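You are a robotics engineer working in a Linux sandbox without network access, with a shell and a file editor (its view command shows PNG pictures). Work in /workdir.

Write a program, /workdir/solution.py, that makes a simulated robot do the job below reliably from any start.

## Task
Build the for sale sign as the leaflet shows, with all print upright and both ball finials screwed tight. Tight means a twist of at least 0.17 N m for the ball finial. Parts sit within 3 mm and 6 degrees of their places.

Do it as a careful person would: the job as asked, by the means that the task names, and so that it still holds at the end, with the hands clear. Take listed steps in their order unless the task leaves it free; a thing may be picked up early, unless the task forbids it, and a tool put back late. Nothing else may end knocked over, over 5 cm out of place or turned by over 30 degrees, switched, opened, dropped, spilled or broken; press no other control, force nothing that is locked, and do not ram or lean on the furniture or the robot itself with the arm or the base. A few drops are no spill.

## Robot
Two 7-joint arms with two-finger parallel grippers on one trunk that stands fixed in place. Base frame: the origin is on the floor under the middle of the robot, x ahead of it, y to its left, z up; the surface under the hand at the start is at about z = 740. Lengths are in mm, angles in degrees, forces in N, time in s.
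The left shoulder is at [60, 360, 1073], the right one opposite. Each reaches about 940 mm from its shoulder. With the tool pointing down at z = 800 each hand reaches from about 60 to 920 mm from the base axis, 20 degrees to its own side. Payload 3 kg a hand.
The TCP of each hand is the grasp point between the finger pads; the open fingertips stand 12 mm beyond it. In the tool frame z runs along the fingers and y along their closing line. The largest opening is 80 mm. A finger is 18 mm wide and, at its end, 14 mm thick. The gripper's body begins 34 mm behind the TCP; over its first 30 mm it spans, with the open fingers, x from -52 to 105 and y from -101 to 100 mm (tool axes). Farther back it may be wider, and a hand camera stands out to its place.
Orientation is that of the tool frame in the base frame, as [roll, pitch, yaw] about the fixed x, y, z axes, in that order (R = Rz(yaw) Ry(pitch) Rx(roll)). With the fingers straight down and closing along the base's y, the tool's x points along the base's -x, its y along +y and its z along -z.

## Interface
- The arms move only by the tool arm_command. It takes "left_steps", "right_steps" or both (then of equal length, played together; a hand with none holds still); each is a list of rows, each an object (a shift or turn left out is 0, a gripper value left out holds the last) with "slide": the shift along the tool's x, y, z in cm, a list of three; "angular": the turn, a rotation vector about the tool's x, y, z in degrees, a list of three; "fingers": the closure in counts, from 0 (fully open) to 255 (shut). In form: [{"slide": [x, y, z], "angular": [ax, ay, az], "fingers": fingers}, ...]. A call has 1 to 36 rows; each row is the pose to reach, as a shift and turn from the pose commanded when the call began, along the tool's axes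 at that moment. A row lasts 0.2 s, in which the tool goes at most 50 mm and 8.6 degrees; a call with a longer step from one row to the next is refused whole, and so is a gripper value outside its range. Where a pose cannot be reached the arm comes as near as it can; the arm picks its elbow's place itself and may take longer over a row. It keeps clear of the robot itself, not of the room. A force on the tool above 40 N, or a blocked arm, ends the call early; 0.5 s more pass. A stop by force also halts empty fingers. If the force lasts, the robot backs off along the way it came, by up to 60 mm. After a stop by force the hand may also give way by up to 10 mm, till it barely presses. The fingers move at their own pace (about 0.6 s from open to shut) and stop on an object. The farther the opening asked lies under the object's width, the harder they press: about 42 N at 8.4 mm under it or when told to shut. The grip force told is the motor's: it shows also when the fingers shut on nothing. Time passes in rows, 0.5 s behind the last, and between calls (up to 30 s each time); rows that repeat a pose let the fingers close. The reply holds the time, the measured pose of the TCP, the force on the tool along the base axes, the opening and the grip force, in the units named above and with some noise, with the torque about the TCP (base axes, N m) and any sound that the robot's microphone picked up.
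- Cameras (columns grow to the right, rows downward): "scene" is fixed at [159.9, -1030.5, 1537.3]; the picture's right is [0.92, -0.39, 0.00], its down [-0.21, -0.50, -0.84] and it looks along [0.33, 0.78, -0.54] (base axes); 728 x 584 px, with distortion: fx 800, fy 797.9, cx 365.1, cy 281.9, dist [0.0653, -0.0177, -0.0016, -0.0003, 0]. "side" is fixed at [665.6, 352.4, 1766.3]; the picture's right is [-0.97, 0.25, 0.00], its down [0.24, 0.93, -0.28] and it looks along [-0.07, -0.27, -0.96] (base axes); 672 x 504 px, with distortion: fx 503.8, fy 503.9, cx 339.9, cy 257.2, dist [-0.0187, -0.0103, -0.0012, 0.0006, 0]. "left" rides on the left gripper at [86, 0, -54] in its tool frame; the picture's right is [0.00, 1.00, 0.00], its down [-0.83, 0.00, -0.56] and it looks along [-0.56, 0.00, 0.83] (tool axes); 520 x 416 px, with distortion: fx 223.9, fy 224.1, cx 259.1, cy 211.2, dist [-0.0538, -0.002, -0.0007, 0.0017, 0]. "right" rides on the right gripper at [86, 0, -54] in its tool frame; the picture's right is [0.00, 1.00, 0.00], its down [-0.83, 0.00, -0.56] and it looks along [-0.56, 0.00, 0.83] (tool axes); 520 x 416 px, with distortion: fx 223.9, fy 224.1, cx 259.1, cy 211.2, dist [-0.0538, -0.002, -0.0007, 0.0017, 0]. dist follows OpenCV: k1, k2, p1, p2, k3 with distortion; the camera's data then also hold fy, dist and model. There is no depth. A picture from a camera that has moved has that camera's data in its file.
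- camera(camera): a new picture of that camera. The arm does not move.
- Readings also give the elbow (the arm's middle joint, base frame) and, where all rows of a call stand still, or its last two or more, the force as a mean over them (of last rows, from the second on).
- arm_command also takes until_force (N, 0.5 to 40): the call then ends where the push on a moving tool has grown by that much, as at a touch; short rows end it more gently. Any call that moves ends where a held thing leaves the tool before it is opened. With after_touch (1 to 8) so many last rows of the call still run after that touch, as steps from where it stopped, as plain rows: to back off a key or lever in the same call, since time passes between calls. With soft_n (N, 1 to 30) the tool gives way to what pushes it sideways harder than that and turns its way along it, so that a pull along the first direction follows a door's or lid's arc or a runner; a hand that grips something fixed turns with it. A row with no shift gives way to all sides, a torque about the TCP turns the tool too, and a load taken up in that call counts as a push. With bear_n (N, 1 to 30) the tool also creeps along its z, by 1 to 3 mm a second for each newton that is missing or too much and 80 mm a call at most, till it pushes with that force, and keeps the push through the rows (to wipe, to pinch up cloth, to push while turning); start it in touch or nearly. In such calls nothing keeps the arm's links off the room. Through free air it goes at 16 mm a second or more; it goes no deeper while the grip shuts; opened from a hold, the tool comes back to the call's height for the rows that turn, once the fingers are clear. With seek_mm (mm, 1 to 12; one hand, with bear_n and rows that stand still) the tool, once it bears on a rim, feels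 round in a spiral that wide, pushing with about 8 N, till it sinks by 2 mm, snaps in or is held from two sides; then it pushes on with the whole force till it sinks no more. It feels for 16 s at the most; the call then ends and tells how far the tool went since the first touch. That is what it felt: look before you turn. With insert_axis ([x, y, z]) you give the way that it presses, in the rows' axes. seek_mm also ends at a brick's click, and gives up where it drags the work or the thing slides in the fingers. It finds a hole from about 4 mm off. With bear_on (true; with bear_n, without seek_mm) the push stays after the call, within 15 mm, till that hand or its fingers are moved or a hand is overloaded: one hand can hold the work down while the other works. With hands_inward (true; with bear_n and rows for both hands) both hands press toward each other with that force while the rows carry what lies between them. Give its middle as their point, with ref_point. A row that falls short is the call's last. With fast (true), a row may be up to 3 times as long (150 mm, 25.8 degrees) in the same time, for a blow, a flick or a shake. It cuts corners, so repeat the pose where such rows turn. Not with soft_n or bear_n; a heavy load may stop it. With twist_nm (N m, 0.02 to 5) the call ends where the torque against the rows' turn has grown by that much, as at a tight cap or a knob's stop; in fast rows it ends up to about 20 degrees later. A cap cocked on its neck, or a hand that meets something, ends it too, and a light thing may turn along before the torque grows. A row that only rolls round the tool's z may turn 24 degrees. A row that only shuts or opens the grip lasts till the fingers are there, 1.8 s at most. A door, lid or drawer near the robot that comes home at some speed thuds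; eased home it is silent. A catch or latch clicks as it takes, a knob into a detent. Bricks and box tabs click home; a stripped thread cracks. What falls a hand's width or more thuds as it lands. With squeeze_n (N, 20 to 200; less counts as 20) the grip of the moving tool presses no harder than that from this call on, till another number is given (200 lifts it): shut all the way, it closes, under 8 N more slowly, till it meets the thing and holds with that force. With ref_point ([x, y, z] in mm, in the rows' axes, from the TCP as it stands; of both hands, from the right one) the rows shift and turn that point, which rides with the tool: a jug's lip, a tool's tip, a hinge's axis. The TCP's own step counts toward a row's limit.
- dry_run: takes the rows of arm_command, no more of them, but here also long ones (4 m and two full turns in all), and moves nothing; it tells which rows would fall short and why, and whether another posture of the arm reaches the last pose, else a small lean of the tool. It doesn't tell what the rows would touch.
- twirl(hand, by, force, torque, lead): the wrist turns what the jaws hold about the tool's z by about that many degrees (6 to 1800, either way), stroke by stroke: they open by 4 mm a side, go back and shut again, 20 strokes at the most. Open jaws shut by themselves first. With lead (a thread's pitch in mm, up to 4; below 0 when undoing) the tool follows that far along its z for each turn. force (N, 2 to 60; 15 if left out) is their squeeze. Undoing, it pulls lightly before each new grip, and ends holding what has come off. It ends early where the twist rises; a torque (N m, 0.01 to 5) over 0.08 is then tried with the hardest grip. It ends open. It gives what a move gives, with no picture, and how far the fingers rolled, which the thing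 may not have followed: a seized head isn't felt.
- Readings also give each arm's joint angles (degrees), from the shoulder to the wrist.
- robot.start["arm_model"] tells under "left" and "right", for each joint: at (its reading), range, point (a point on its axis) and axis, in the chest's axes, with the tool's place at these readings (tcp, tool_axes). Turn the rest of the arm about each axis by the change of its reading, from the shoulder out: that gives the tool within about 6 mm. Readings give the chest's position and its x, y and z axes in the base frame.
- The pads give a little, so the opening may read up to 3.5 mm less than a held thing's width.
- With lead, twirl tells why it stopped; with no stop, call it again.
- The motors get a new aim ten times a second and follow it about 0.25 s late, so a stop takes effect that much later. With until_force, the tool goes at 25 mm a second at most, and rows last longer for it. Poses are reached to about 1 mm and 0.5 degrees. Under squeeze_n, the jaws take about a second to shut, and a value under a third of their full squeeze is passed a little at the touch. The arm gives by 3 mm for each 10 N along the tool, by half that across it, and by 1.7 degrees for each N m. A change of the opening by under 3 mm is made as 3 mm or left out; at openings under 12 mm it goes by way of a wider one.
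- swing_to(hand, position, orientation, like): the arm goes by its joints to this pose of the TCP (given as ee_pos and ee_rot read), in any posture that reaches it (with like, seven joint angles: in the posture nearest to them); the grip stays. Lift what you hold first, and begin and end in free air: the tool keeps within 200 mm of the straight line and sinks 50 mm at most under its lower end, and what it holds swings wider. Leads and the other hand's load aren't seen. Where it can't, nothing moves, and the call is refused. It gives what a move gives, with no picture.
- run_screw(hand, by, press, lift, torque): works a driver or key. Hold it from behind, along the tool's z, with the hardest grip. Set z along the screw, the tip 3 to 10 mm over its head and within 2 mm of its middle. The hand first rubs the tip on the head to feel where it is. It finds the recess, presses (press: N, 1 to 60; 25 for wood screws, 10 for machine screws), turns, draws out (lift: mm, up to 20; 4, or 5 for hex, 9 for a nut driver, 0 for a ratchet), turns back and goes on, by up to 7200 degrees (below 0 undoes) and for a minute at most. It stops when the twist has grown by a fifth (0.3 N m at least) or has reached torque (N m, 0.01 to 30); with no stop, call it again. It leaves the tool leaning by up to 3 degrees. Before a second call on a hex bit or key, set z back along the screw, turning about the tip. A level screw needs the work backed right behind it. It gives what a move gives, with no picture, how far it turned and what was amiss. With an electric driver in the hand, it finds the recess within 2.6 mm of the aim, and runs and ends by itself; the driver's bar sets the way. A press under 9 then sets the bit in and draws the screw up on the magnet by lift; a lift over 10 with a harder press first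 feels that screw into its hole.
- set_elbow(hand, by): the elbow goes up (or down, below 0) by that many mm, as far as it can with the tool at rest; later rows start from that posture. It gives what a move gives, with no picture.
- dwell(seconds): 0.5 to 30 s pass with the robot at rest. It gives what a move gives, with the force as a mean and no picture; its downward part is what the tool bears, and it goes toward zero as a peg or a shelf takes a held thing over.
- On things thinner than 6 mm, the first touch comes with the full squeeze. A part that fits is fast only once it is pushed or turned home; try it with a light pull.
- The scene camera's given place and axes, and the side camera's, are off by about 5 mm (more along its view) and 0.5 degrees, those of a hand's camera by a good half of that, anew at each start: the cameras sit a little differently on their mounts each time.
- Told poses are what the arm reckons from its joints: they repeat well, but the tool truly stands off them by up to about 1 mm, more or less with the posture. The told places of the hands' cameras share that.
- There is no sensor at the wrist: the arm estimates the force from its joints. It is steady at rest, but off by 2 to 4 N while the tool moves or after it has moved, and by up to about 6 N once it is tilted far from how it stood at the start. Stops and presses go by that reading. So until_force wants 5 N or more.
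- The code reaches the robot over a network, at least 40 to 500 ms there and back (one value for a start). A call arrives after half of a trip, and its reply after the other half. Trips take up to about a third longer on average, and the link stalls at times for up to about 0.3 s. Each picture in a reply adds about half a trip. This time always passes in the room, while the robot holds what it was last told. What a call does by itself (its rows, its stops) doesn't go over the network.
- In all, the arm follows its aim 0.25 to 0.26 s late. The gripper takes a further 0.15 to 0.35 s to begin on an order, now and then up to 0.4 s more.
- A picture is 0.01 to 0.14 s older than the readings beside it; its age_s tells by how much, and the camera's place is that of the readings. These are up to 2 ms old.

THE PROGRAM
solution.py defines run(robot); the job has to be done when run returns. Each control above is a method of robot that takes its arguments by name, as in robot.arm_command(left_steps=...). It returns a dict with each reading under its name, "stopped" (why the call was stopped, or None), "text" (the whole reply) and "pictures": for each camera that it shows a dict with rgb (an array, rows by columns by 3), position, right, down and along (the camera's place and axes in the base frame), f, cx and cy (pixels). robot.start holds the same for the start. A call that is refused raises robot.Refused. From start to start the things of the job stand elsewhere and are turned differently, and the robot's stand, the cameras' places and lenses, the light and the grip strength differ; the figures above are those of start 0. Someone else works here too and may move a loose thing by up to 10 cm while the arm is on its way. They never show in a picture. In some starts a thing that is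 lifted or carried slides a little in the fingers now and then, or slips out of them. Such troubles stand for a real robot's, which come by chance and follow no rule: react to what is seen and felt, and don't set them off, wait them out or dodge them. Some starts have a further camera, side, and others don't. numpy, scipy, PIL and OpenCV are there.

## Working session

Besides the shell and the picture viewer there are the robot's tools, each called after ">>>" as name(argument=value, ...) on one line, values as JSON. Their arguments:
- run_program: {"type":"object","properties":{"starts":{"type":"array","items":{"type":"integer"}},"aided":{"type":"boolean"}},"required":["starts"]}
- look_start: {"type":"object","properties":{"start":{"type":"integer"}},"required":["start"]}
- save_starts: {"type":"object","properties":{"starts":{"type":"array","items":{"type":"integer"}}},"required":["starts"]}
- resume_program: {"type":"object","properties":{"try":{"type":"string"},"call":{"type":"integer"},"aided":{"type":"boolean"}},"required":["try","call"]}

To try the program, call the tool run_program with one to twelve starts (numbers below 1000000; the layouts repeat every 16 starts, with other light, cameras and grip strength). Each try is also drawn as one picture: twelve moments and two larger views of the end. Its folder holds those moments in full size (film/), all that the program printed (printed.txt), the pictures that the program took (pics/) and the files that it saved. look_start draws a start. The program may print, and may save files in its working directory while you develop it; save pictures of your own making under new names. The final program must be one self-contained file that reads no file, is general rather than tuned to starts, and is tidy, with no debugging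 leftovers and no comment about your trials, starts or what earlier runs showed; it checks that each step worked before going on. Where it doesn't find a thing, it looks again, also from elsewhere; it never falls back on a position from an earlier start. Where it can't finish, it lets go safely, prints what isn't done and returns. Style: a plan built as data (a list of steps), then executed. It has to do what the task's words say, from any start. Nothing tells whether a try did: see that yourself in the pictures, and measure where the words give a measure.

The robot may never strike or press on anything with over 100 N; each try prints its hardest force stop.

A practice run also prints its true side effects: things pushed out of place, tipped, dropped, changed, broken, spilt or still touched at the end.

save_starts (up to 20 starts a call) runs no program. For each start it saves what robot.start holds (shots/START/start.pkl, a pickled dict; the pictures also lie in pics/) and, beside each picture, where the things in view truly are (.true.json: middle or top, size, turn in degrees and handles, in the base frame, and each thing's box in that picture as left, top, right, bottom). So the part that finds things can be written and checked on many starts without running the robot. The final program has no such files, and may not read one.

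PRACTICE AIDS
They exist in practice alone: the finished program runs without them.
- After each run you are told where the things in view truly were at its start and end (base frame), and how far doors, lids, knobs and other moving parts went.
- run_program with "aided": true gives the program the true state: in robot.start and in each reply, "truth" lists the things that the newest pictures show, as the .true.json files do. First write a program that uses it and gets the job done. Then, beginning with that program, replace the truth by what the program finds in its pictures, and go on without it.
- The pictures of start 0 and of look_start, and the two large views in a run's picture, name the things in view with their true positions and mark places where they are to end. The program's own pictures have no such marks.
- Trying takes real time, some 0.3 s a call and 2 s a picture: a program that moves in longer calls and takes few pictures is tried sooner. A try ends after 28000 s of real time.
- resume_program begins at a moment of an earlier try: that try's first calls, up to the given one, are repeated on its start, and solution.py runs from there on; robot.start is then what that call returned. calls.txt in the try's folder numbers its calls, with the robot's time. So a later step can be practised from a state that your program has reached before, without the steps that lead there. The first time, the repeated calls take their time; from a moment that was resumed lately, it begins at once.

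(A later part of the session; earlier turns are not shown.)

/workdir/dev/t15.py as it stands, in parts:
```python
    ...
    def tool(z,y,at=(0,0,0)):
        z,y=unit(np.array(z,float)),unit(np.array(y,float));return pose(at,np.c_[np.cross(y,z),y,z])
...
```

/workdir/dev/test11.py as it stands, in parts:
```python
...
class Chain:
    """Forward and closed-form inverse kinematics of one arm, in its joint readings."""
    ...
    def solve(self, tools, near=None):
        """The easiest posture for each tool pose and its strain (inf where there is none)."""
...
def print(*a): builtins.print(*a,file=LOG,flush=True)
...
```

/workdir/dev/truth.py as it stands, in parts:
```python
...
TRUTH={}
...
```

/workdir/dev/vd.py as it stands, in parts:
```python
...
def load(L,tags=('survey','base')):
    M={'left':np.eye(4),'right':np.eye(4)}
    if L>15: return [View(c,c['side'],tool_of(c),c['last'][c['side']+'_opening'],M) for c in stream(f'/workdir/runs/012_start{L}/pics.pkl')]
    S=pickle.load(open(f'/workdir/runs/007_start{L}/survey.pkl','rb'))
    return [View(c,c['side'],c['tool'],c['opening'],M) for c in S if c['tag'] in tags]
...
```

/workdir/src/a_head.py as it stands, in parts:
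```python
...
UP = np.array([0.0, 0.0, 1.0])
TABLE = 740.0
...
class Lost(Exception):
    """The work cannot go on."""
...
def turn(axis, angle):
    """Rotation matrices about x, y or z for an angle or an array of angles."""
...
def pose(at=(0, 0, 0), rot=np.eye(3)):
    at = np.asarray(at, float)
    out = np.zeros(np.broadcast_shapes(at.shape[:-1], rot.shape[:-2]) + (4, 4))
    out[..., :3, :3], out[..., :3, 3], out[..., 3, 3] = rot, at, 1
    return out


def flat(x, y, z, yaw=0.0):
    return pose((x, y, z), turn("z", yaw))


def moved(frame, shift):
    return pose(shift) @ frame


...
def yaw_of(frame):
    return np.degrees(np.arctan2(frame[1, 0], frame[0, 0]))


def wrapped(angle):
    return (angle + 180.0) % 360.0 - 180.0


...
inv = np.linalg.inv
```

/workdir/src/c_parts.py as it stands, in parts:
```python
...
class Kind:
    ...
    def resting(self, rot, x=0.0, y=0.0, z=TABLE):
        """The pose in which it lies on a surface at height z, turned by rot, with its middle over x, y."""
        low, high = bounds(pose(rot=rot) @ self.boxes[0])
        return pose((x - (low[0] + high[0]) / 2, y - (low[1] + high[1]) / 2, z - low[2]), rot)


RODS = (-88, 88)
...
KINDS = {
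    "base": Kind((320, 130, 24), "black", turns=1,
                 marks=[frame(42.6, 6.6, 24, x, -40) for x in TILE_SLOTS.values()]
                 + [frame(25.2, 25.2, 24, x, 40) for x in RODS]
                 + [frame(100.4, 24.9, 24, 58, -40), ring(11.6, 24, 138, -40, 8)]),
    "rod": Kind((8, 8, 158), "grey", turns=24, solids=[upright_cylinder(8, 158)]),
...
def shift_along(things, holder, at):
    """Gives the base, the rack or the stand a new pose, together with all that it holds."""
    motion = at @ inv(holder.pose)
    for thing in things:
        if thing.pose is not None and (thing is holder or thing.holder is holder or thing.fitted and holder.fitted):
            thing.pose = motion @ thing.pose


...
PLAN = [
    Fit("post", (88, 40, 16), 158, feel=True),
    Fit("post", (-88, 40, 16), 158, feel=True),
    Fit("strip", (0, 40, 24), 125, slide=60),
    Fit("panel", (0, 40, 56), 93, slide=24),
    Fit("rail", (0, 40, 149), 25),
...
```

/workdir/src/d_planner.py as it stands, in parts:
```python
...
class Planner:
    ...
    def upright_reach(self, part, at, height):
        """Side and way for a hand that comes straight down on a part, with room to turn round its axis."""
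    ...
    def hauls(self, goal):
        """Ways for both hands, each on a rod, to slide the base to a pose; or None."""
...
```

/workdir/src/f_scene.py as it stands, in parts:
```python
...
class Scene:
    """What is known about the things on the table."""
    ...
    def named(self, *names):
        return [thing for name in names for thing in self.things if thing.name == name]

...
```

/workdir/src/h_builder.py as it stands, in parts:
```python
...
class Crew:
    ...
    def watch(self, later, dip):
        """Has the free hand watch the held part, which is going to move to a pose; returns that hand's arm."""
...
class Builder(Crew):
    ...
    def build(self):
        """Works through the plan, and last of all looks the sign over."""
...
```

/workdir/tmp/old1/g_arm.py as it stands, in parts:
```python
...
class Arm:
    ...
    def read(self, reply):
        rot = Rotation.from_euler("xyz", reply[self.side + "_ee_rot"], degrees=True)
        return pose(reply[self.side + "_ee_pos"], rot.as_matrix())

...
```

```bash
cd /workdir; sed -n 1,300p src/h_builder.py
```

```text
# ---------------------------------------------------------------- getting about and looking

PARK = (330, 600, TRANSIT)
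# Poses for looking over the table, for the left arm: x, y, z, yaw and lean.
SURVEY = [(440, 420, 1110, 0, 0), (660, 430, 1110, 0, 0), (660, 170, 1110, 0, 0), (440, 100, 1110, 0, 0),
          (720, 110, 1100, 180, -25), (770, 380, 1100, 180, -25)]
SECOND_SURVEY = [(480, 300, 1080, 0, -30), (540, 20, 1080, 0, -30), (620, 60, 1080, 180, -10), (830, 240, 1090, 180, -35),
                 (620, 440, 1080, 180, -10)]


def points_of(kind, at):
    return carry(at @ kind.boxes[0], np.vstack([CORNERS, CORNERS / 2]))


class Crew:
    """The two arms, with what they hold and what they know. Takes them about and has them look."""

    def __init__(self, robot):
        self.robot, self.scene = robot, Scene()
        self.arms = {side: Arm(robot, side) for side in ("left", "right")}
        self.planner = Planner({side: arm.chain for side, arm in self.arms.items()}, self.scene.things)
        self.tones = {}                 # how the table last looked to each camera
        self.lost = {}                  # the parts that have to be looked for, and where each was last
        self.held = self.hold = None    # the part in a hand, and the Choice with which it is held

    def holding(self):
        """The arm that holds a part; the part's pose is brought up to date."""
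        if self.held:
            arm = self.arms[self.hold.side]
            self.held.pose = arm.at @ inv(self.hold.grip)
            return arm

    def lose(self, part):
        self.lost[part], part.pose, part.fitted, part.steps = part.pose, None, False, ()
        if part is self.held:
            self.held = self.hold = None

    def widest(self, part, tool, openings):
        """The first of these openings at which the fingers touch nothing."""
        gaps = clearance(tool @ hand_boxes(np.minimum(openings, 80))[:, :6], self.planner.obstacles(part)[1:])
        return min(80, next((opening for opening, gap in zip(openings, gaps) if gap > 2), openings[-1]))

    def let_go(self):
        arm, part, width = self.holding(), self.held, self.hold.width
        self.held = self.hold = None
        arm.grip(self.widest(part, arm.at, width + np.array([14, 9, FINGER_ROOM])))
        arm.lift(50, until_force=20)

    # ---- getting about

    def rise(self, arm):
        """Takes a hand straight up out of the work."""
        if arm.aim[2, 3] > TRANSIT - 25:
            return
        load = self.held.boxes() if arm is self.holding() else NO_BOXES
        height = max(self.planner.sky() - bounds(np.concatenate([arm.hand(), load]))[0][:, 2].min(), 0)
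        hover = moved(arm.aim, height * UP)
        if len(load):
            snug = clearance(load[None], self.planner.obstacles(self.held)[1:])[0] < 0
            if not arm.lift(height if snug else min(height, 25), until_force=15):
                part = self.held
                self.let_go()
                self.lose(part)
                raise Trouble(f"the {part.name} is caught")
        arm.follow(line(arm.aim, hover) + line(hover, self.planner.perches(arm.side, hover[None])[0]))

    def park(self, arm):
        home = pose(arm.own(*PARK), pointing(arm.own(0, 45, 0)[1]))
        if apart(arm.at, home)[0] > 20:
            self.rise(arm)
            arm.swing(home)

    def use(self, side):
        """One arm, with the other out of its way."""
        self.park(self.arms[other_side(side)])
        return self.arms[side]

    def travel(self, arm, reach):
        self.rise(arm)
        if not arm.swing(reach.perch, reach.joints):
            self.planner.shunned.append(reach.tool)
            raise Trouble(f"the {arm.side} arm cannot swing to its place")

    # ---- looking

    def look(self, arm):
        self.holding()
        picture = self.robot.camera(camera=arm.side)["pictures"][arm.side]
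        blinds = np.concatenate([arm.hand()[:6], [arm.at @ PALM], self.arms[other_side(arm.side)].boxes()])
        view = View(picture, arm.side, self.scene.mounts, blinds, self.scene.boxes(), self.tones.get(arm.side))
        self.tones[arm.side] = view.table_tone
        compare(self, arm, blinds)  #DEV
        return view

    def free_sides(self):
        return [side for side in ("right", "left") if not self.held or side != self.hold.side]

    def tour(self, stations):
        """Views from high over the table."""
        views = []
        for side in self.free_sides():
            arm = self.use(side)
            self.rise(arm)
            arm.grip(80)
            views += [self.look(arm) for x, y, z, yaw, lean in stations if arm.swing(pose(arm.own(x, y, z), pointing(yaw, lean)))]
        return views

    def visit(self, arm, lookout):
        """Takes an open hand to a lookout; tells whether it got there."""
        self.rise(arm)
        if arm.opening < 75:
            arm.grip(80)
        return arm.swing(lookout.perch, lookout.joints) and arm.follow(line(arm.aim, lookout.hover) + line(lookout.hover, lookout.tool, 25))

    def circle(self, points, distance, *seen, sides=None):
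        """Views of some points from above and from several sides. The things `seen` are those looked at."""
        blinds = self.scene.boxes(*seen)
        plans = [(side, list(itertools.islice(self.planner.lookouts(side, points, distance, 55, blinds), 3)))
                 for side in sides or self.free_sides()]
        views = []
        for side, lookouts in sorted(plans, key=lambda plan: sum(lookout.cost - 40 for lookout in plan[1])):
            if len(views) < 3:
                views += [self.look(self.arms[side]) for lookout in lookouts if self.visit(self.use(side), lookout)]
        return views

    def close_views(self, part, at):
        return self.circle(points_of(part.kind, at), 170 + part.kind.size.max() / 3, part)

    def survey(self):
        """Finds all things, and how the cameras sit on the hands."""
        scene = self.scene
        for stations in (SURVEY, SURVEY + SECOND_SURVEY, SURVEY + SECOND_SURVEY):
            for thing in scene.things:
                thing.pose = None
            views, missing = self.tour(stations), ["base"]
            if "base" not in scene.survey(views, "base", "leaflet"):
                for side in self.arms:
                    views += self.circle(points_of(scene.base.kind, scene.base.pose), 380, scene.base, sides=[side])
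                missing = scene.survey(views, "rack", "stand", *LOOSE) if scene.calibrate(views) else missing
            log('SURVEY missing',missing,{k:(m[:3,3].round(1),rotvec(m[:3,:3]).round(2).tolist()) for k,m in scene.mounts.items()})  #DEV
            if not missing:
                self.planner.clutter = clutter_in(views, scene.boxes())
                return
        raise Lost("not found: " + ", ".join(missing))

    def measure(self, part, rough):
        """Takes a close look at a part that is about at a pose; tells whether it is there."""
        views = self.close_views(part, rough)
        part.pose = self.scene.identify(part, views, rough) if views else None
        if part.pose is None:
            return False
        for step in pending(self.scene.things)[:1]:
            seat = self.scene.base.pose @ pose(step.seat)
            if step.part == part.name and np.less(misfit(part.kind, part.pose, seat), (2.4, 5)).all():
                part.pose, part.fitted, part.steps = seat, True, (step,)
        if part.holder and not np.less(misfit(part.kind, part.pose, self.lost.get(part, rough)), (8, 10)).all():
            part.holder = None
        return True

    def take_stock(self):
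        """Looks over the table anew, and hunts for the parts that are not where they were."""
        scene, views = self.scene, []
        for stations in (SURVEY, SECOND_SURVEY, SURVEY):
            views = views[-12:] + self.tour(stations)
            missing = [holder for holder in scene.named("base", "rack", "stand")
                       if not scene.follow(holder, views) and len(scene.group(holder)) > 1]
            for part in scene.parts():
                if part is not self.held and not scene.shows(part, views) and not scene.shows(part, self.close_views(part, part.pose)):
                    self.lose(part)
            for part, last in list(self.lost.items()):
                if any(self.measure(part, rough) for rough in scene.traces(part, views, last)):
                    del self.lost[part]
            missing += self.lost
            if not missing:
                return
        raise Lost("not found: " + ", ".join(thing.name for thing in missing))

    def watch(self, later, dip):
        """Has the free hand watch the held part, which is going to move to a pose; returns that hand's arm."""
        arm, part = self.holding(), self.held
        observer = self.arms[other_side(arm.side)]
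        there = later @ self.hold.grip
        postures = arm.chain.solve(there[None], arm.joints[None])[0][0], arm.joints
        busy = np.concatenate([link_boxes(arm.chain, joints) for joints in postures]
                              + [between(there, moved(arm.at, 60 * UP), share) @ hand_boxes(60) for share in (0, 0.3, 0.6, 1)])
        points = points_of(part.kind, part.pose @ pose((0, 0, -8), np.diag((1, 1, min(1, 70 / part.kind.size[2])))))
        blinds = np.concatenate([self.scene.boxes(part, *self.scene.named("rod")), arm.boxes()])
        lookouts = self.planner.lookouts(observer.side, points, 150 + part.kind.size.max() / 2.5, dip, blinds, busy, arm.at[:3, 1])
        for lookout in itertools.islice(lookouts, 4):
            log('   lookout',round(lookout.cost,1),carry(inv(arm.at),carry(lookout.tool,LENS)))  #DEV
            if self.visit(observer, lookout):
                return observer
        raise Trouble(f"the {observer.side} hand gets no view of the {part.name}")

    def sign_views(self, focus, *arms):
        """Views by some hands, made to agree with the sign. The first must show it."""
        views = [self.look(arm) for arm in arms]
        good = [view for view in views if self.scene.anchor(view, focus)]
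        if views[0] not in good:
            self.planner.shunned.append(arms[0].at)
            raise Trouble("the sign is not where it was")
        return good

    def gauge(self, observer, at_sign=False):
        """Measures how the held part sits between the fingers."""
        arm, part = self.holding(), self.held
        views = self.sign_views(part.boxes(), observer, arm) if at_sign else [self.look(observer), self.look(arm)]
        match = self.scene.in_hand(part, views, arm.at)
        d = inv(arm.at) @ match.pose @ self.hold.grip  #DEV
        log('   gauge',d[:3,3],rotvec(d[:3,:3]),'s',round(match.score(),2),round(match.agreement,2),'foot',match.pose[:3,3])  #DEV
        if match.score() < SEEN:
            self.planner.shunned.append(observer.at)
            raise Trouble(f"the {part.name} is not seen between the fingers")
        part.pose, self.hold = match.pose, self.hold._replace(grip=inv(match.pose) @ arm.at)

    def confirm(self, part, seat, views):
        """Makes sure that a part sits in its seat; if the views leave a doubt, by a close look."""
        part.pose = seat
        if not self.scene.seated(part, views, seat):
            views = [view for view in self.close_views(part, seat) if self.scene.anchor(view, part.boxes())]
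            if not self.scene.seated(part, views, seat):
                return False
        return True


# ---------------------------------------------------------------- doing the work

TIGHT = 0.25            # N m
THREAD = 1.25           # mm a turn
MOST_TROUBLES = 8       # in one step of the plan
MOST_MOVES = 24
# Where to try for a hole, off the place at which it is seen: along the part, across it, and turned.
NUDGES = [(0, 0, 0), (0, 0, 0), (0, 0.7, 0), (0, -0.7, 0), (0.7, 0, 0), (-0.7, 0, 0), (0, 0, 0.45), (0, 0, -0.45),
          (0.6, 0.7, 0), (-0.6, -0.7, 0), (0.6, -0.7, 0), (-0.6, 0.7, 0), (0, 1.3, 0), (0, -1.3, 0)]


class Builder(Crew):
    """Carries out the plan, looking before and after each move of a part."""

    def __init__(self, robot):
        super().__init__(robot)
        self.site = None        # where the base still has to go
        self.awkward = []       # parts that are to be set within easy reach as soon as that can be done

    # ---- picking and placing

    def take(self, part, choice):
        """Picks a part up."""
        arm, reach = self.use(choice.side), choice.reach
        log('TAKE',part.name,choice.side,round(choice.cost),'w',choice.width,choice.grip[:3,3],'z',choice.grip[:3,2],'tilt',round(np.degrees(np.arccos(-reach.tool[2,2].clip(-1,1)))))  #DEV
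        self.travel(arm, reach)
        self.planner.shunned.append(reach.tool)
        way = unit(UP - reach.tool[2, 1] * reach.tool[:3, 1])
        above = moved(reach.tool, 60 * way)
        arm.grip(self.widest(part, above, [80, 60, 40, choice.width + 8]))
        views = [self.look(arm)]
        arm.go(max(reach.hover, moved(above, 20 * UP), key=lambda at: at[2, 3]))
        arm.ease_to(above)
        shift = self.scene.sighted(part, views + [self.look(arm)], reach.tool)
        if shift is None:
            self.lose(part)
            raise Trouble(f"the {part.name} is not where it was")
        tool = shift @ reach.tool
        arm.grip(self.widest(part, tool, choice.width + np.array([24, 16, 10, FINGER_ROOM])))
        arm.ease_to(moved(tool, 20 * way))
        skimming = np.ptp(carry(inv(tool) @ part.boxes()[0], CORNERS)[:, 2]) < 9
        arm.go(moved(tool, -3 * skimming * way), 3, until_force=6 if skimming else 8)
        grasped = (arm.at - tool)[:3, 3] @ way < 2.5
        if grasped:
            arm.grip(0)
            grasped = arm.pinches(choice.width)
        if not grasped:
            arm.grip(self.widest(part, tool, choice.width + np.array([16, 10, FINGER_ROOM])))
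            arm.go(moved(arm.aim, 40 * way), until_force=20)
            self.lose(part)
            raise Trouble(f"the fingers have missed the {part.name}")
        self.planner.shunned.pop()
        arm.width, part.holder = choice.width, None
        self.held, self.hold = part, choice._replace(cost=0.0, grip=choice.grip @ pose((inv(tool) @ arm.at)[:3, 3] * (1, 0, 1)))
        self.rise(arm)

    def present(self, reach, height):
        """Brings the held part to a height over its place, with the other hand watching; returns that hand's arm."""
        arm = self.use(self.hold.side)
        self.travel(arm, reach)
        over = moved(reach.part, height * UP) @ self.hold.grip
        arm.go(max(moved(reach.hover, 25 * UP), over, key=lambda at: at[2, 3]))
        if not arm.go(over, until_force=10):
            arm.lift(25)
        return self.watch(reach.tool @ inv(self.hold.grip), 30)

    def set_down(self, reach):
        """Sets the held part on the table."""
        part, arm = self.held, self.holding()
        self.gauge(self.present(reach, 25))
        arm.ease_to(moved(reach.part, 10 * UP) @ self.hold.grip)
        arm.lift(-16, 2, until_force=5)
        self.let_go()
```

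```bash
cd /workdir; sed -n 301,640p src/h_builder.py; cat dev/hook.py
```

```text
        if not self.measure(part, reach.part):
            part.pose = reach.part
            self.lose(part)
            raise Trouble(f"the {part.name} has not stayed where it was set down")

    def hand_over(self, reach, choice):
        """Gives the held part to the other hand."""
        part, giver = self.held, self.use(self.hold.side)
        self.travel(giver, reach)
        taker = self.watch(reach.part, 15)
        self.gauge(taker)
        tool = part.pose @ choice.grip
        if room_between(self.hold, [choice])[0] < 0.5 or apart(tool, choice.reach.tool)[1] > 15:
            return
        back = tool @ pose((0, 0, -STAND_OFF))
        self.travel(taker, choice.reach._replace(perch=back, tool=reach.tool))
        self.planner.shunned.append(reach.tool)
        taker.grip(min(choice.width + 14, 80))
        taker.go(tool @ pose((0, 0, -70)), 20)
        grasped = taker.go(tool, until_force=8)
        if grasped:
            taker.grip(0)
        if not (grasped and taker.pinches(choice.width)):
            taker.grip(min(choice.width + 14, 80))
            taker.go(back, 15)
            raise Trouble(f"the {taker.side} hand has missed the {part.name}")
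        self.planner.shunned.pop()
        width, self.hold, taker.width = self.hold.width, choice._replace(cost=0.0), choice.width
        giver.grip(min(width + 14, 80))
        giver.go(giver.aim @ pose((0, 0, -60)), until_force=14)
        giver.go(giver.aim @ pose((0, 0, 60 - STAND_OFF)), 20)
        taker.follow([taker.aim])

    def headroom(self, seat, step):
        """How far above its seat the hand has to let go of the held part; None if it cannot take it there."""
        for _, reach in self.planner.with_grips(self.held, [self.hold], Site(seat[None], np.zeros(1), step.slide), -1.5):
            return (reach.tool @ inv(self.hold.grip) - seat)[2, 3]

    def foot(self, seat):
        """How high the held part's foot is above its seat, at the highest corner."""
        return carry(inv(seat) @ self.held.pose, frame(*self.held.kind.size[:2], 0))[:, 2].max()

    def enter(self, seat, step, observer):
        """Gets the foot of the held part into the mouth of its seat; tells whether that worked."""
        arm, mouth = self.holding(), moved(seat, step.depth * UP)
        for x, y, yaw in NUDGES:
            if self.headroom(seat, step) is None:
                return False
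            arm.land(mouth @ flat(x, y, 2.5, yaw) @ self.hold.grip)
            arm.lift(-7.5, 1.2, until_force=5)
            self.holding()
            if step.feel and self.foot(mouth) > -1.6:
                arm.seek()
            self.gauge(observer, True)
            log('   poke',(x,y,yaw),'foot',round(self.foot(mouth),1),(inv(mouth)@self.held.pose)[:3,3])  #DEV
            if self.foot(mouth) < -1.6:
                return True
            arm.lift(7, 4)
        return False

    def sink(self, seat, step, observer):
        """Lowers the held part from the mouth as far as the hand can follow; tells whether that worked."""
        arm = self.holding()
        for x, y, yaw in NUDGES[1:9]:
            height = self.headroom(seat, step)
            if height is None:
                return False
            way = (moved(seat, height * UP) @ self.hold.grip - arm.at)[2, 3]
            if way < -12:
                arm.lift(way + 8, until_force=7)
            if not arm.stopped or way >= -12:
                arm.lift((moved(seat, (height or -2.5) * UP) @ self.hold.grip - arm.at)[2, 3], 2, until_force=6)
            self.gauge(observer, True)
            left = self.foot(seat)
            log('   sink','left',round(left,1),'of',round(height,1))  #DEV
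            if left < height + 2.2:
                return True
            if step.feel:
                arm.seek()
            else:
                arm.go(seat @ flat(x, y, left + 1.5, yaw) @ self.hold.grip, 1.5, until_force=10)
        return False

    def insert(self, reach, step):
        """Puts the held part into its seat and lets go of it."""
        part, arm, seat = self.held, self.holding(), reach.part
        observer = self.present(reach, step.depth + 14)
        self.gauge(observer, True)
        if self.headroom(seat, step) is None:
            return
        arm.ease_to(moved(seat, (step.depth + 7) * UP) @ self.hold.grip)
        self.gauge(observer, True)
        if not (self.enter(seat, step, observer) and self.sink(seat, step, observer)):
            self.planner.shunned.append(reach.tool)
            raise Trouble(f"the {part.name} does not go in")
        self.let_go()
        part.pose = seat
        views = [view for view in map(self.look, (observer, arm)) if self.scene.anchor(view, part.boxes())]
        self.rise(observer)
        if not self.confirm(part, seat, views):
            self.lose(part)
            raise Trouble(f"the {part.name} does not sit in its seat")
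        part.fitted, part.steps = True, (step,)

    def fetch(self, part, choice, end):
        """Slides a lying round part nearer."""
        arm, reach = self.use(choice.side), choice.reach
        log('FETCH',part.name)  #DEV
        self.travel(arm, reach)
        arm.go(reach.hover, opening=50)
        arm.ease_to(moved(reach.tool, 20 * UP))
        if arm.go(reach.tool, 3, until_force=8):
            arm.grip(0)
            arm.go(end, 6, until_force=10)
            arm.grip(50)
        arm.lift(30, 10)
        rough = moved(part.pose, (end - reach.tool)[:3, 3])
        if not self.measure(part, rough):
            part.pose = rough
            self.lose(part)
            raise Trouble(f"the {part.name} has rolled away")

    # ---- making room

    def clear(self, part):
        """Brings an awkward part nearer or to the open table, if it can be got at now; tells whether it did."""
        planner = self.planner
        at, keep_free = (planner.base.pose, NO_BOXES) if self.site is None else (self.site, planner.sweep(self.site))
        bearable = AWKWARD if self.site is None and planner.spare("post") else 3 * AWKWARD
        starts = [start for start in planner.choices(part, [site_of(part)]) if start.reach.cost < bearable]
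        ways = list(planner.relays(part, starts, *planner.outlook(part, at), keep_free)) if starts else []
        if ways:
            start, move = min(ways, key=lambda way: way[0].cost + way[1].cost)
            self.take(part, start)
            self.set_down(move.reach)
            self.awkward.remove(part)
            return True
        pull = planner.fetch(part)
        if pull and pull[0].cost < 30:
            self.fetch(part, *pull)
            return True
        return False

    def haul(self):
        """Slides the base to its site by the two rods."""
        base, arms, hauls = self.scene.base, list(self.arms.values()), self.planner.hauls(self.site)
        if not hauls:
            self.site = None
            return
        log('HAUL')  #DEV
        for arm in arms:
            self.park(arm)
        for arm in arms:
            self.travel(arm, hauls[arm.side])
        self.sign_views(self.scene.boxes(*self.scene.things[3:]), arms[0])
        start, shares = base.pose, np.linspace(0, 1, 37)[1:]
        grips = [inv(start) @ hauls[arm.side].tool for arm in arms]
        together(arms, [[between(arm.aim, hauls[arm.side].hover, share) for share in shares[3::4]] for arm in arms], 40)
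        if together(arms, [[between(arm.aim, start @ grip, share) for share in shares[2::3]] for arm, grip in zip(arms, grips)]):
            for arm in arms:
                arm.grip(0)
        if all(arm.pinches(8) for arm in arms):
            together(arms, [[between(start, self.site, share) @ grip for share in shares] for grip in grips])
            at = between(*(arm.at @ inv(grip) for arm, grip in zip(arms, grips)), 0.5)
            shift_along(self.scene.things, base, flat(*at[:2, 3], TABLE, yaw_of(at)))
        for arm in arms:
            arm.grip(40)
        together(arms, [[moved(arm.aim, 150 * share * UP) for share in shares[3::4]] for arm in arms])
        if not self.scene.follow(base, self.circle(points_of(base.kind, base.pose), 380, *self.planner.sign())):
            raise Trouble("the base is not where it was slid")
        if np.less(apart(base.pose, self.site), (10, 4)).all():
            self.site = None

    def review(self):
        """Notes which loose parts lie in the base's way or will be hemmed in."""
        planner = self.planner
        self.awkward = planner.hemmed_in(planner.base.pose if self.site is None else self.site)
        if self.site is not None:
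            self.awkward += [part for part in planner.loose() if part not in self.awkward
                             and clearance(part.boxes()[None], planner.sweep(self.site), 20.0)[0] < 15]
        log('AWKWARD',[p.name for p in self.awkward])  #DEV

    def make_room(self, step):
        """Does one thing that makes room for the steps to come, if any is due; tells whether it did."""
        if self.held:
            if self.held.name == step.part and self.site is None:
                return False
            self.put_away()
            return True
        self.awkward = [part for part in self.awkward if not part.fitted and (part.name != step.part or self.site is not None)]
        if any(self.clear(part) for part in list(self.awkward)):
            return True
        if self.site is not None:
            self.haul()
            return True
        return False

    def put_away(self):
        move = self.planner.put_away(self.held, self.hold)
        if not move:
            raise Lost(f"there is no place for the {self.held.name}")
        self.set_down(move.reach)

    # ---- the steps of the plan

    def fit(self, step):
        """Takes a part one stage nearer to its seat."""
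        planner, seat = self.planner, self.planner.seat(step)
        if not self.held:
            routes = [(part, choice) for part in planner.spare(step.part) if (choice := planner.route(part, seat))]
            if routes:
                return self.take(*min(routes, key=lambda route: route[1].cost))
            for part in planner.spare(step.part):
                if pull := planner.fetch(part):
                    return self.fetch(part, *pull)
            self.lose(planner.spare(step.part)[0])
            raise Trouble(f"no arm has a way to bring the {step.part}")
        self.holding()
        move = planner.onward(self.held, self.hold, seat)
        log('MOVE',move and (move.goal,round(move.cost),round(np.degrees(np.arccos(-move.reach.tool[2,2].clip(-1,1)))),move.taker and (move.taker.grip[:3,3],move.taker.grip[:3,2],move.taker.width)))  #DEV
        if not move:
            self.put_away()
        elif move.goal == "seat":
            self.insert(move.reach, step)
        elif move.goal == "hand":
            self.hand_over(move.reach, move.taker)
        else:
            self.set_down(move.reach)

    def screw(self, step):
        """Turns a finial down its rod till it is tight."""
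        part = next(thing for thing in self.scene.things if PLAN[PLAN.index(step) - 1] in thing.steps)
        side, reach = self.planner.upright_reach(part, part.pose, 14)
        arm, tight = self.use(side), False
        self.travel(arm, reach)
        arm.go(reach.hover, opening=45)
        arm.ease_to(reach.tool)
        for _ in range(6):
            reply = self.robot.twirl(hand=side, by=1800, force=20, torque=TIGHT, lead=THREAD)
            arm.note(reply)
            tight = "rose to the torque" in reply["text"]
            if tight or (reach.tool - arm.at)[2, 3] > 14:
                break
        log('   screwed',tight,(arm.at-reach.tool)[:3,3])  #DEV
        arm.grip(45)
        arm.lift(45, 10)
        set_on = part.pose
        if not (tight and self.confirm(part, self.scene.base.pose @ pose(step.seat), [])):
            part.pose = set_on
            raise Trouble(f"the {part.name} is not tight")
        part.steps += (step,)

    def inspect(self):
        """Looks the finished sign over; a part that has not stayed in its seat is to be fitted anew."""
        base = self.scene.base
        views = self.circle(carry(base.pose, frame(300, 100, 60)), 330, *self.planner.sign())
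        views = [view for view in views if self.scene.anchor(view, base.boxes())]
        for part in self.scene.parts():
            if not self.confirm(part, part.pose, views):
                self.lose(part)
        if self.lost:
            raise Trouble("a part has not stayed in its seat")

    def advance(self, step):
        if step is None:
            self.inspect()
        elif isinstance(step, Screw):
            self.screw(step)
        elif not self.make_room(step):
            self.fit(step)

    def recover(self):
        """Gets the hands out of the work after a surprise, and learns anew how things stand."""
        for _ in range(3):
            try:
                arm = self.holding()
                if arm and not arm.width:
                    self.lose(self.held)
                for arm in sorted(self.arms.values(), key=lambda arm: bool(arm.width)):
                    self.park(arm)
                self.take_stock()
                return self.review()
            except Trouble as trouble:
                log('TROUBLE again',trouble)  #DEV
        raise Lost("the table cannot be looked over")

    def build(self):
        """Works through the plan, and last of all looks the sign over."""
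        self.survey()
        site = Siting(self.planner).best()
        self.site = None if site is self.scene.base.pose else site
        log('SITE',(site-self.scene.base.pose)[:2,3],wrapped(yaw_of(site)-yaw_of(self.scene.base.pose)))  #DEV
        self.review()
        moves, troubles = Counter(), Counter()
        while True:
            step = next(iter(pending(self.scene.things)), None)
            moves[step] += 1
            try:
                self.advance(step)
                if step is None:
                    return
            except Trouble as trouble:
                log('TROUBLE',trouble)  #DEV
                troubles[step] += 1
                if troubles[step] > MOST_TROUBLES:
                    raise Lost(str(trouble))
                self.recover()
            if moves[step] > MOST_MOVES:
                raise Lost("a step makes no headway")

    def finish(self):
        """Lays down what is still held and takes the hands away."""
        with contextlib.suppress(Trouble, Lost):
            if self.held and self.holding().width:
                self.put_away()
        for arm in self.arms.values():
            with contextlib.suppress(Trouble):
                self.park(arm)


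def run(robot):
    robot = Spy(robot)  #DEV
    builder = Builder(robot)
    robot.builder = builder  #DEV
    try:
        builder.build()
    except (Trouble, Lost) as reason:
        left = [f"{type(step).__name__.lower()} {step.part}" for step in pending(builder.scene.things)]
        print(f"Stopped: {reason}. Not done: {', '.join(left) or 'the last check'}.")
    builder.finish()


# ================= dev hook
import pickle as _pk, time as _tm
np.set_printoptions(suppress=True,linewidth=220,precision=1)
_LOG=open('log.txt','w')
def log(*a): print(*a,file=_LOG,flush=True)
NAMES={'sign base':'base','phone strip':'strip','for sale panel':'panel','open house plate':'plate','green feature tile':'green tile','teal feature tile':'teal tile','orange feature tile':'orange tile','grooved post':'post','top rail':'rail','card holder':'holder','business card pack':'pack','desk pen':'pen','ball finial':'finial','slotted panel holder':'rack','post holder':'stand'}
_SAID={}
def compare(b,arm,blinds):
    s=b.robot;out=[]
    s.pic.update(belief=[(t.name,t.pose,t.fitted,t is b.held) for t in b.scene.things],mounts=dict(b.scene.mounts),grip=b.hold and b.hold.grip,blinds=blinds,tone=b.tones[arm.side],tools={k:a.at for k,a in b.arms.items()},steps=[t.steps and PLAN.index(t.steps[0]) for t in b.scene.things]);_pk.dump(s.pic,s.f);s.f.flush()
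    for t in s.truth or []:
        mine=[m for m in b.scene.named(NAMES.get(t['name'])) if m.pose is not None]
        if not mine: continue
        c=np.array(t['centre']);m=min(mine,key=lambda m:np.linalg.norm(m.middle()-c));d=c-m.middle()
        if m.name=='base': d[2]=0
        dt=t['tilt']-np.degrees(np.arccos(m.pose[2,2].clip(-1,1)))
        dy=0 if m.kind.round else (t['yaw']-yaw_of(m.pose)+90)%180-90
        if m is b.held: out.append(f'HELD {m.name} tool{d@arm.at[:3,:3]} dz {d[2]:.1f} dtilt {dt:.0f} dyaw {dy:.1f}')
        elif np.linalg.norm(np.r_[d,dt/2,dy/2]-_SAID.get(id(m),0))>2.3:
            _SAID[id(m)]=np.r_[d,dt/2,dy/2];out.append(f'TRUE {m.name} {d} dtilt {dt:.0f} dyaw {dy:.0f}')
    log(f'  #{s.n} camera {arm.side}',*out)
class Spy:
    def __init__(s,robot): s.r=robot;s.start=robot.start;s.Refused=robot.Refused;s.n=0;s.last=robot.start;s.f=open('pics.pkl','wb')
    def __getattr__(s,name):
        def call(**kw):
            try: r=getattr(s.r,name)(**kw)
            except s.Refused as e: log('  REFUSED',name,str(e)[:300]);raise
            s.n+=1
            if name=='camera':
                c=dict(r['pictures'][kw['camera']]);c.update(side=kw['camera'],n=s.n,truth=r.get('truth'),last={k:v for k,v in s.last.items() if k.startswith(('left_','right_','time'))})
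                s.truth=r.get('truth');s.pic=c;return r
            if name=='dry_run': return r
            s.last=r
            skip=('left_','right_','chest','time','left joints','right joints','stops so far','truth')
            txt=' | '.join(l[:200] for l in r['text'].split('\n') if l and not l.startswith(skip)).replace("the force on the tool changed by as much as was asked; the commanded pose now lies on the row's line, as far along as the tool got",'TOUCH')
            for side in [kw['hand']] if 'hand' in kw else [k[:-6] for k in kw if k.endswith('_steps')] or ['left','right']:
                opt={k:v for k,v in kw.items() if k not in('hand','position','orientation','like','insert_axis') and not k.endswith('_steps')}
                st=kw.get(side+'_steps',[])
                if st and 'fingers' in st[-1]: opt['f']=round(80-st[-1]['fingers']/255*80)
                log(f'  #{s.n} {r["time"]:.0f}s {name[:5]} {side[0]} n{len(st)}',r[side+'_ee_pos'],'F',r[side+'_wrist_force'],'o',r[side+'_opening'],opt or '',txt)
            return r
        return call
```

```bash
cd /workdir; for f in ld rv vd r1 p1 truth; do echo "--- $f"; cat dev/$f.py; done; cat dev/lg.sh
```

```text
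--- ld
import sys,pickle,glob,time;sys.path.insert(0,'/workdir/dev')
for f in sorted(glob.glob('/workdir/src/*.py')): exec(compile(open(f).read(),f,'exec'))
from truth import TRUTH
np.set_printoptions(suppress=True,precision=1,linewidth=200)
NAMES={'sign base':'base','phone strip':'strip','for sale panel':'panel','open house plate':'plate','green feature tile':'green tile','teal feature tile':'teal tile','orange feature tile':'orange tile','grooved post':'post','top rail':'rail','card holder':'holder','business card pack':'pack','desk pen':'pen','ball finial':'finial'}
def true_things(T):
    out=[]
    for t in T:
        if t['name'] not in NAMES: continue
        n=NAMES[t['name']];k=KINDS[n];x,y,z=t['centre']
        if n=='finial' and t['tilt']>45: th=Thing(n,k.resting(turn('z',t['yaw'])@turn('y',90),x,y))
        else:
            foot=TABLE if n in('base','rail','holder','pack') and t['foot_top_z'][0]<742 else t['foot_top_z'][0]
            th=Thing(n,flat(x,y,foot,t['yaw']),{'post':18,'pen':22}.get(n,14 if foot==746 else 0))
        out.append(th)
    g=lambda n:[t for t in out if t.name==n]
    if g('strip') and g('panel'):
        a,b=g('strip')[0].pose[:3,3],g('panel')[0].pose[:3,3];out.append(Thing('rack',flat(*(a-(b-a)/2)[:2],TABLE,yaw_of(g('strip')[0].pose))))
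    if g('pen') and g('post'): out.append(Thing('stand',flat(*g('pen')[0].pose[:2,3],TABLE,yaw_of(g('post')[0].pose))))
    return out
def chains_of(L):
    st=pickle.load(open(f'/workdir/shots/{L}/start.pkl','rb'));return {s:Chain(st,s) for s in('left','right')}
--- rv
exec(open('/workdir/dev/vd.py').read())
def pics(run): return stream(f'/workdir/runs/{run}/pics.pkl')
def view_of(c,M,known=NO_BOXES): return View(c,c['side'],tool_of(c),c['last'][c['side']+'_opening'],M,known)
def layout(run): return int(run.split('start')[1])%16
def report(S,V,T):
    out=[]
    for th in S.things:
        if th.pose is None: out.append(th.name+' NONE');continue
        sc=S.match(th,V).score()
        if th.name=='leaflet': continue
        t=min((t for t in T if t.name==th.name),key=lambda t:np.linalg.norm(t.middle()-th.middle()));d=np.linalg.norm(th.middle()-t.middle())
        a=min(apart(th.pose@k,t.pose)[1] for k in t.kind.turns)
        out+=[f'{th.name[:4]} {sc*100:.0f} BAD {d:.0f} {a:.0f}'] if d>3 or a>8 or sc<.2 else []
    return '|'.join(out)
def mounts(S): return {k:(m[:3,3].round(1),rotvec(m[:3,:3]).round(2).tolist()) for k,m in S.mounts.items()}
def at_call(P,n): return next(c for c in P if c['n']>=n)
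def scene_of(c):
    S=Scene();S.mounts.update(c['mounts'])
    for t,(name,p,fitted,held) in zip(S.things,c['belief']): t.pose,t.fitted=p,fitted
    return S
def show(items,path='/workdir/tmp/s.png',cols=3,boxes=True):
    ims=[];cache={}
    for run,n in items:
        c=at_call(cache.setdefault(run,None) or cache.__setitem__(run,pics(run)) or cache[run],n);S=scene_of(c);v=view_of(c,S.mounts)
        im=draw(v,S.boxes()) if boxes else c['rgb'].copy();cv2.putText(im,f'{run[4:]} #{n}',(4,14),0,.5,(255,255,255));ims.append(im)
    sheet(ims,cols,path)
--- vd
exec(open('/workdir/dev/ld.py').read())
from sheet2 import sheet
def stream(p):
    f=open(p,'rb');out=[]
    while True:
        try: out.append(pickle.load(f))
        except Exception: return out
def tool_of(c):
    s=c['side'];return pose(c['last'][s+'_ee_pos'],Rotation.from_euler('xyz',c['last'][s+'_ee_rot'],degrees=True).as_matrix())
def load(L,tags=('survey','base')):
    M={'left':np.eye(4),'right':np.eye(4)}
    if L>15: return [View(c,c['side'],tool_of(c),c['last'][c['side']+'_opening'],M) for c in stream(f'/workdir/runs/012_start{L}/pics.pkl')]
    S=pickle.load(open(f'/workdir/runs/007_start{L}/survey.pkl','rb'))
    return [View(c,c['side'],c['tool'],c['opening'],M) for c in S if c['tag'] in tags]
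def draw(v,things,k=1,col=(255,0,255)):
    im=cv2.resize(v.rgb.clip(0,255).astype(np.uint8),None,fx=k,fy=k,interpolation=cv2.INTER_CUBIC)
    for b in things:
        c=carry(b,CORNERS)
        for i in range(8):
            for j in (1,2,4):
                if i&j==0:
                    p=(v.project(c[i]+np.linspace(0,1,9)[:,None]*(c[i|j]-c[i]))+.5)*k-.5
                    if abs(p).max()<1500*k: cv2.polylines(im,[(p*16).astype(np.int32)],False,col,1,cv2.LINE_AA,4)
    return im
ALL=(16,17,19,22,24,25,27,28,31,2,4,5,7,8,10,13,14)
--- r1
exec(open('/workdir/dev/rv.py').read())
for run in sys.argv[1:]:
    S=Scene();P=pics(run);V=[view_of(c,S.mounts) for c in P[:12]];T=true_things(TRUTH[layout(run)])
    S.survey(V,'base','leaflet');S.calibrate(V);print(round(S.match(S.base,V).snap().agreement,2),end=' ')
    miss=S.survey(V,'rack','stand',*LOOSE);S.clutter=clutter_in(V,S.boxes());print(run,report(S,V,T),mounts(S),flush=True)
    sheet([draw(v,np.concatenate([S.boxes(),S.clutter])) for v in V],4,'/workdir/tmp/s.png')
--- p1
exec(open('/workdir/dev/ld.py').read())
def tilt(T): return int(np.degrees(np.arccos(min(1,-T[2,2]))))
def sim(P,verbose=True):
    out=[]
    for P.done,step in enumerate(PLAN):
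        P.todo=[p for p in P.todo if not p.fitted]
        room(P,P.base.pose,out)
        t0=time.time()
        if isinstance(step,Screw):
            side,r=P.upright_reach(part,P.base.pose@pose(step.seat),21);out.append(f'scr {side[0]}{r.cost:.0f}');continue
        part,leg=P.choose(step);s=step.part[:6]
        for k in range(3):
            if not leg: s+=' NONE';break
            G=inv(leg.pick.part)@leg.pick.tool
            s+=f' {leg.side[0]}{leg.cost:.0f}'
            if verbose: s+=f' w{leg.width:.0f} at{G[:3,3]} t{tilt(leg.pick.tool)}>{tilt(leg.place.tool)} cam{int(leg.place.tool[2,0]*10)} slide{(leg.place.tool@inv(G))[2,3]-leg.place.part[2,3]:.0f} ({leg.pick.cost:.0f},{leg.place.cost:.0f}) {time.time()-t0:.1f}s'
            if leg.final: break
            part.pose,part.depth=leg.place.part,0;leg=P.route(part,P.seat(step))
        part.pose=P.seat(step).poses[0];part.fitted=True;out.append(s)
    return out
def room(P,at,out,keep=NO_BOXES):
    for part in list(P.todo):
        for k in range(3):
            later,seat=P.outlook(part,at)
            leg=cheapest(P.detours(part,P.picks(part),later,seat,keep)) if P.ease(part)<(AWKWARD if P.done<2 and not len(keep) else 60) else None
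            if leg: out.append(f'clear {part.name} {leg.side[0]}{leg.cost:.0f}({leg.pick.cost:.0f})');part.pose,part.depth=leg.place.part,0;P.todo.remove(part);break
            leg=P.fetch(part)
            if not leg or leg.cost>30: break
            out.append(f'fetch {leg.cost:.0f}');part.pose=leg.place.part
def prepare(P):
    t0=time.time();goal,hauls=Siting(P).best();out=[f'site {time.time()-t0:.0f}s']
    P.todo=P.hemmed_in(goal)
    if hauls:
        keep=P.sweep(goal);P.todo+=[p for p in P.loose() if p not in P.todo and clearance(p.boxes()[None],keep,20.)[0]<15]
        room(P,goal,out,keep)
        out.append(f'DRAG {(goal-P.base.pose)[:2,3]} {wrapped(yaw_of(goal)-yaw_of(P.base.pose)):.0f}');P.base.pose=goal
    return out
if __name__=='__main__':
  for L in map(int,sys.argv[2:]):
    P=Planner(chains_of(L),true_things(TRUTH[L]),np.zeros((0,4,4)));t0=time.time()
    v=sys.argv[1]=='v';print(L,('\n' if v else '|').join(prepare(P)+sim(P,v)),round(time.time()-t0),flush=True)
--- truth
import json,glob
TRUTH={}
for s in range(16):
    T={}
    for f in glob.glob(f'/workdir/shots/{s}/pics/*.true.json'):
        for t in json.load(open(f))['things']: T[(t['name'],tuple(t['centre']))]=t
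    TRUTH[s]=list(T.values())
#!/bin/bash
# lg.sh run from to : calls from..to without idle lines
awk -v a=$2 -v b=${3:-99999} '{ if (match($0,/^  #[0-9]+/)) n=substr($0,4,RLENGTH-3)+0; if (n>=a && n<=b) print }' runs/$1/log.txt | grep -Ev "camera (left|right)$" | sed -e 's/arm_c //' -e "s/{'until_force': \([0-9]*\)}/u\1/" -e 's/stopped in row \([0-9]*\) ([a-z]* hand)/@\1/' -e 's/\.[0-9],/,/g' -e 's/  */ /g' | cut -c1-${W:-220}
```

```bash
cd /workdir; cat > dev/ld.py <<'EOF'
import os;os.environ.setdefault('OMP_NUM_THREADS','1')
import sys,pickle,glob,time;sys.path.insert(0,'/workdir/dev')
for f in sorted(glob.glob('/workdir/src/*.py')): exec(compile(open(f).read(),f,'exec'))
from truth import TRUTH
np.set_printoptions(suppress=True,precision=1,linewidth=200)
VERB=[0]
def log(*a):
    if VERB[0]: print(*a,flush=True)
def compare(*a): pass
NAMES={'sign base':'base','phone strip':'strip','for sale panel':'panel','open house plate':'plate','green feature tile':'green tile','teal feature tile':'teal tile','orange feature tile':'orange tile','grooved post':'post','top rail':'rail','card holder':'holder','business card pack':'pack','desk pen':'pen','ball finial':'finial'}
def true_scene(T,S=None):
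    S=S or Scene()
    for t in T:
        if t['name'] not in NAMES: continue
        n=NAMES[t['name']];k=KINDS[n];x,y,z=t['centre'];th=next(m for m in S.named(n) if m.pose is None)
        if n=='finial' and t['tilt']>45: th.pose=k.resting(turn('z',t['yaw'])@turn('y',90),x,y)
        else: th.pose=flat(x,y,TABLE if n in('base','rail','holder','pack') and t['foot_top_z'][0]<742 else t['foot_top_z'][0],t['yaw'])
    g=lambda n:[t for t in S.named(n) if t.pose is not None]
    if g('strip') and g('panel'):
        a,b=g('strip')[0].pose[:3,3],g('panel')[0].pose[:3,3];S.named('rack')[0].pose=flat(*(a-(b-a)/2)[:2],TABLE,yaw_of(g('strip')[0].pose))
    if g('pen') and g('post'): S.named('stand')[0].pose=flat(*g('pen')[0].pose[:2,3],TABLE,yaw_of(g('post')[0].pose))
    for rod,x in zip(S.named('rod'),RODS): rod.pose=S.base.pose@pose((x,40,16))
    return S
def start_of(L): return pickle.load(open(f'/workdir/shots/{L}/start.pkl','rb'))
def chains_of(L):
    st=start_of(L);return {s:Chain(st,s) for s in('left','right')}
EOF
cat > dev/p1.py <<'EOF'
# offline dry run of the planner through the Builder's own decisions
exec(open('/workdir/dev/ld.py').read())
def tilt(T): return int(np.degrees(np.arccos(np.clip(-T[2,2],-1,1))))
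class R: pass
class Mock(Builder):
    def __init__(s,L):
        r=R();r.start={'stopped':None,'text':'',**start_of(L)};super().__init__(r);true_scene(TRUTH[L],s.scene);s.out=[];s.t=time.time()
    def say(s,x): s.out.append(x+(f'[{time.time()-s.t:.0f}s]' if time.time()-s.t>6 else ''));s.t=time.time()
    def put(s,side,tool,joints):
        a=s.arms[side];a.at=a.aim=tool;a.joints=a.chain.solve(tool[None],joints[None])[0][0]
    def survey(s): pass
    def visit(s,arm,lk): s.lk=lk.cost;return True
    def take(s,part,c):
        s.say(f'|{part.name[:5]} {c.side[0]}{c.cost:.0f}');s.put(c.side,c.reach.tool,c.reach.joints);part.holder=None;s.held,s.hold=part,c._replace(cost=0.0);s.arms[c.side].opening=c.width
    def present(s,reach,h):
        s.put(s.hold.side,moved(reach.part,h*UP)@s.hold.grip,reach.joints)
        try: s.watch(reach.tool@inv(s.hold.grip),30)
        except Trouble: s.lk=99
    def set_down(s,reach): s.present(reach,25);s.say(f'table{reach.cost:.0f}/{s.lk:.0f}');s.held.pose=reach.part;s.held=s.hold=None
    def hand_over(s,reach,c):
        s.put(s.hold.side,reach.tool,reach.joints)
        try: s.watch(reach.part,15)
        except Trouble: s.lk=99
        s.say(f'hand{c.cost:.0f}/{s.lk:.0f}');s.hold=c._replace(cost=0.0);s.put(c.side,c.reach.tool,c.reach.joints)
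    def insert(s,reach,step):
        s.present(reach,step.depth+14);s.say(f'seat{reach.cost:.0f}t{tilt(reach.tool)}/{s.lk:.0f}');p=s.held;p.pose,p.fitted,p.steps=reach.part,True,(step,);s.held=s.hold=None
    def fetch(s,part,c,end): s.say(f'|fetch {part.name}');part.pose=moved(part.pose,(end-c.reach.tool)[:3,3]*(1,1,0))
    def haul(s):
        s.say(f'|HAUL {(s.site-s.scene.base.pose)[:2,3]} {wrapped(yaw_of(s.site)-yaw_of(s.scene.base.pose)):.0f} {bool(s.planner.hauls(s.site))}');shift_along(s.scene.things,s.scene.base,s.site);s.site=None
    def screw(s,step):
        part=next(t for t in s.scene.things if PLAN[PLAN.index(step)-1] in t.steps);side,r=s.planner.upright_reach(part,part.pose,14);s.say(f'scr{side[0]}{r.cost:.0f}');part.steps+=(step,);part.pose=s.scene.base.pose@pose(step.seat)
    def inspect(s): pass
    def review(s): s.say('site');super().review()
    def recover(s): raise Lost('trouble')
if __name__=='__main__':
  for L in map(int,sys.argv[1:]):
    B=Mock(L);t0=time.time()
    try: B.build()
    except Lost as e: B.say('LOST '+str(e))
    print(L,' '.join(B.out),round(time.time()-t0),flush=True)
EOF
timeout 550 python3 dev/p1.py 0 2 2>&1 | tail -20
```

```text
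0 site[13s] |holde r3 table0/8 |post r1 seat0t0/4 |post r1 seat0t0/4 |strip l47 seat20t60/4 |panel l0 seat0t0/6 |rail r1 seat0t0/4 |finia r7 seat2t52/8 scrl0 |finia r39 hand4/6 seat3t60/10 scrr0 |plate l0 seat0t0/7 |orang l3 seat0t0/11 |teal  l6 seat2t45/7 |green l1 seat0t15/14 |holde r5 seat2t37/6 |pack r8 seat2t37/5 |pen r0 seat0t0/5 47
2 site[11s] |post r1 seat0t0/4 |post r1 seat0t0/4 |strip l47 seat20t60/4 |panel l0 seat0t0/6 |rail l1 seat0t0/4 |finia r8 seat2t45/9 scrr0 |finia l36 hand4/6 seat3t59/99 scrl0 |plate l0 seat0t0/6 |orang l3 seat0t0/10 |teal  l6 seat2t45/7 |green l1 seat0t15/12 |holde r5 seat2t37/6 |pack l42 seat4t15/7 |pen r0 seat0t7/7 47
```

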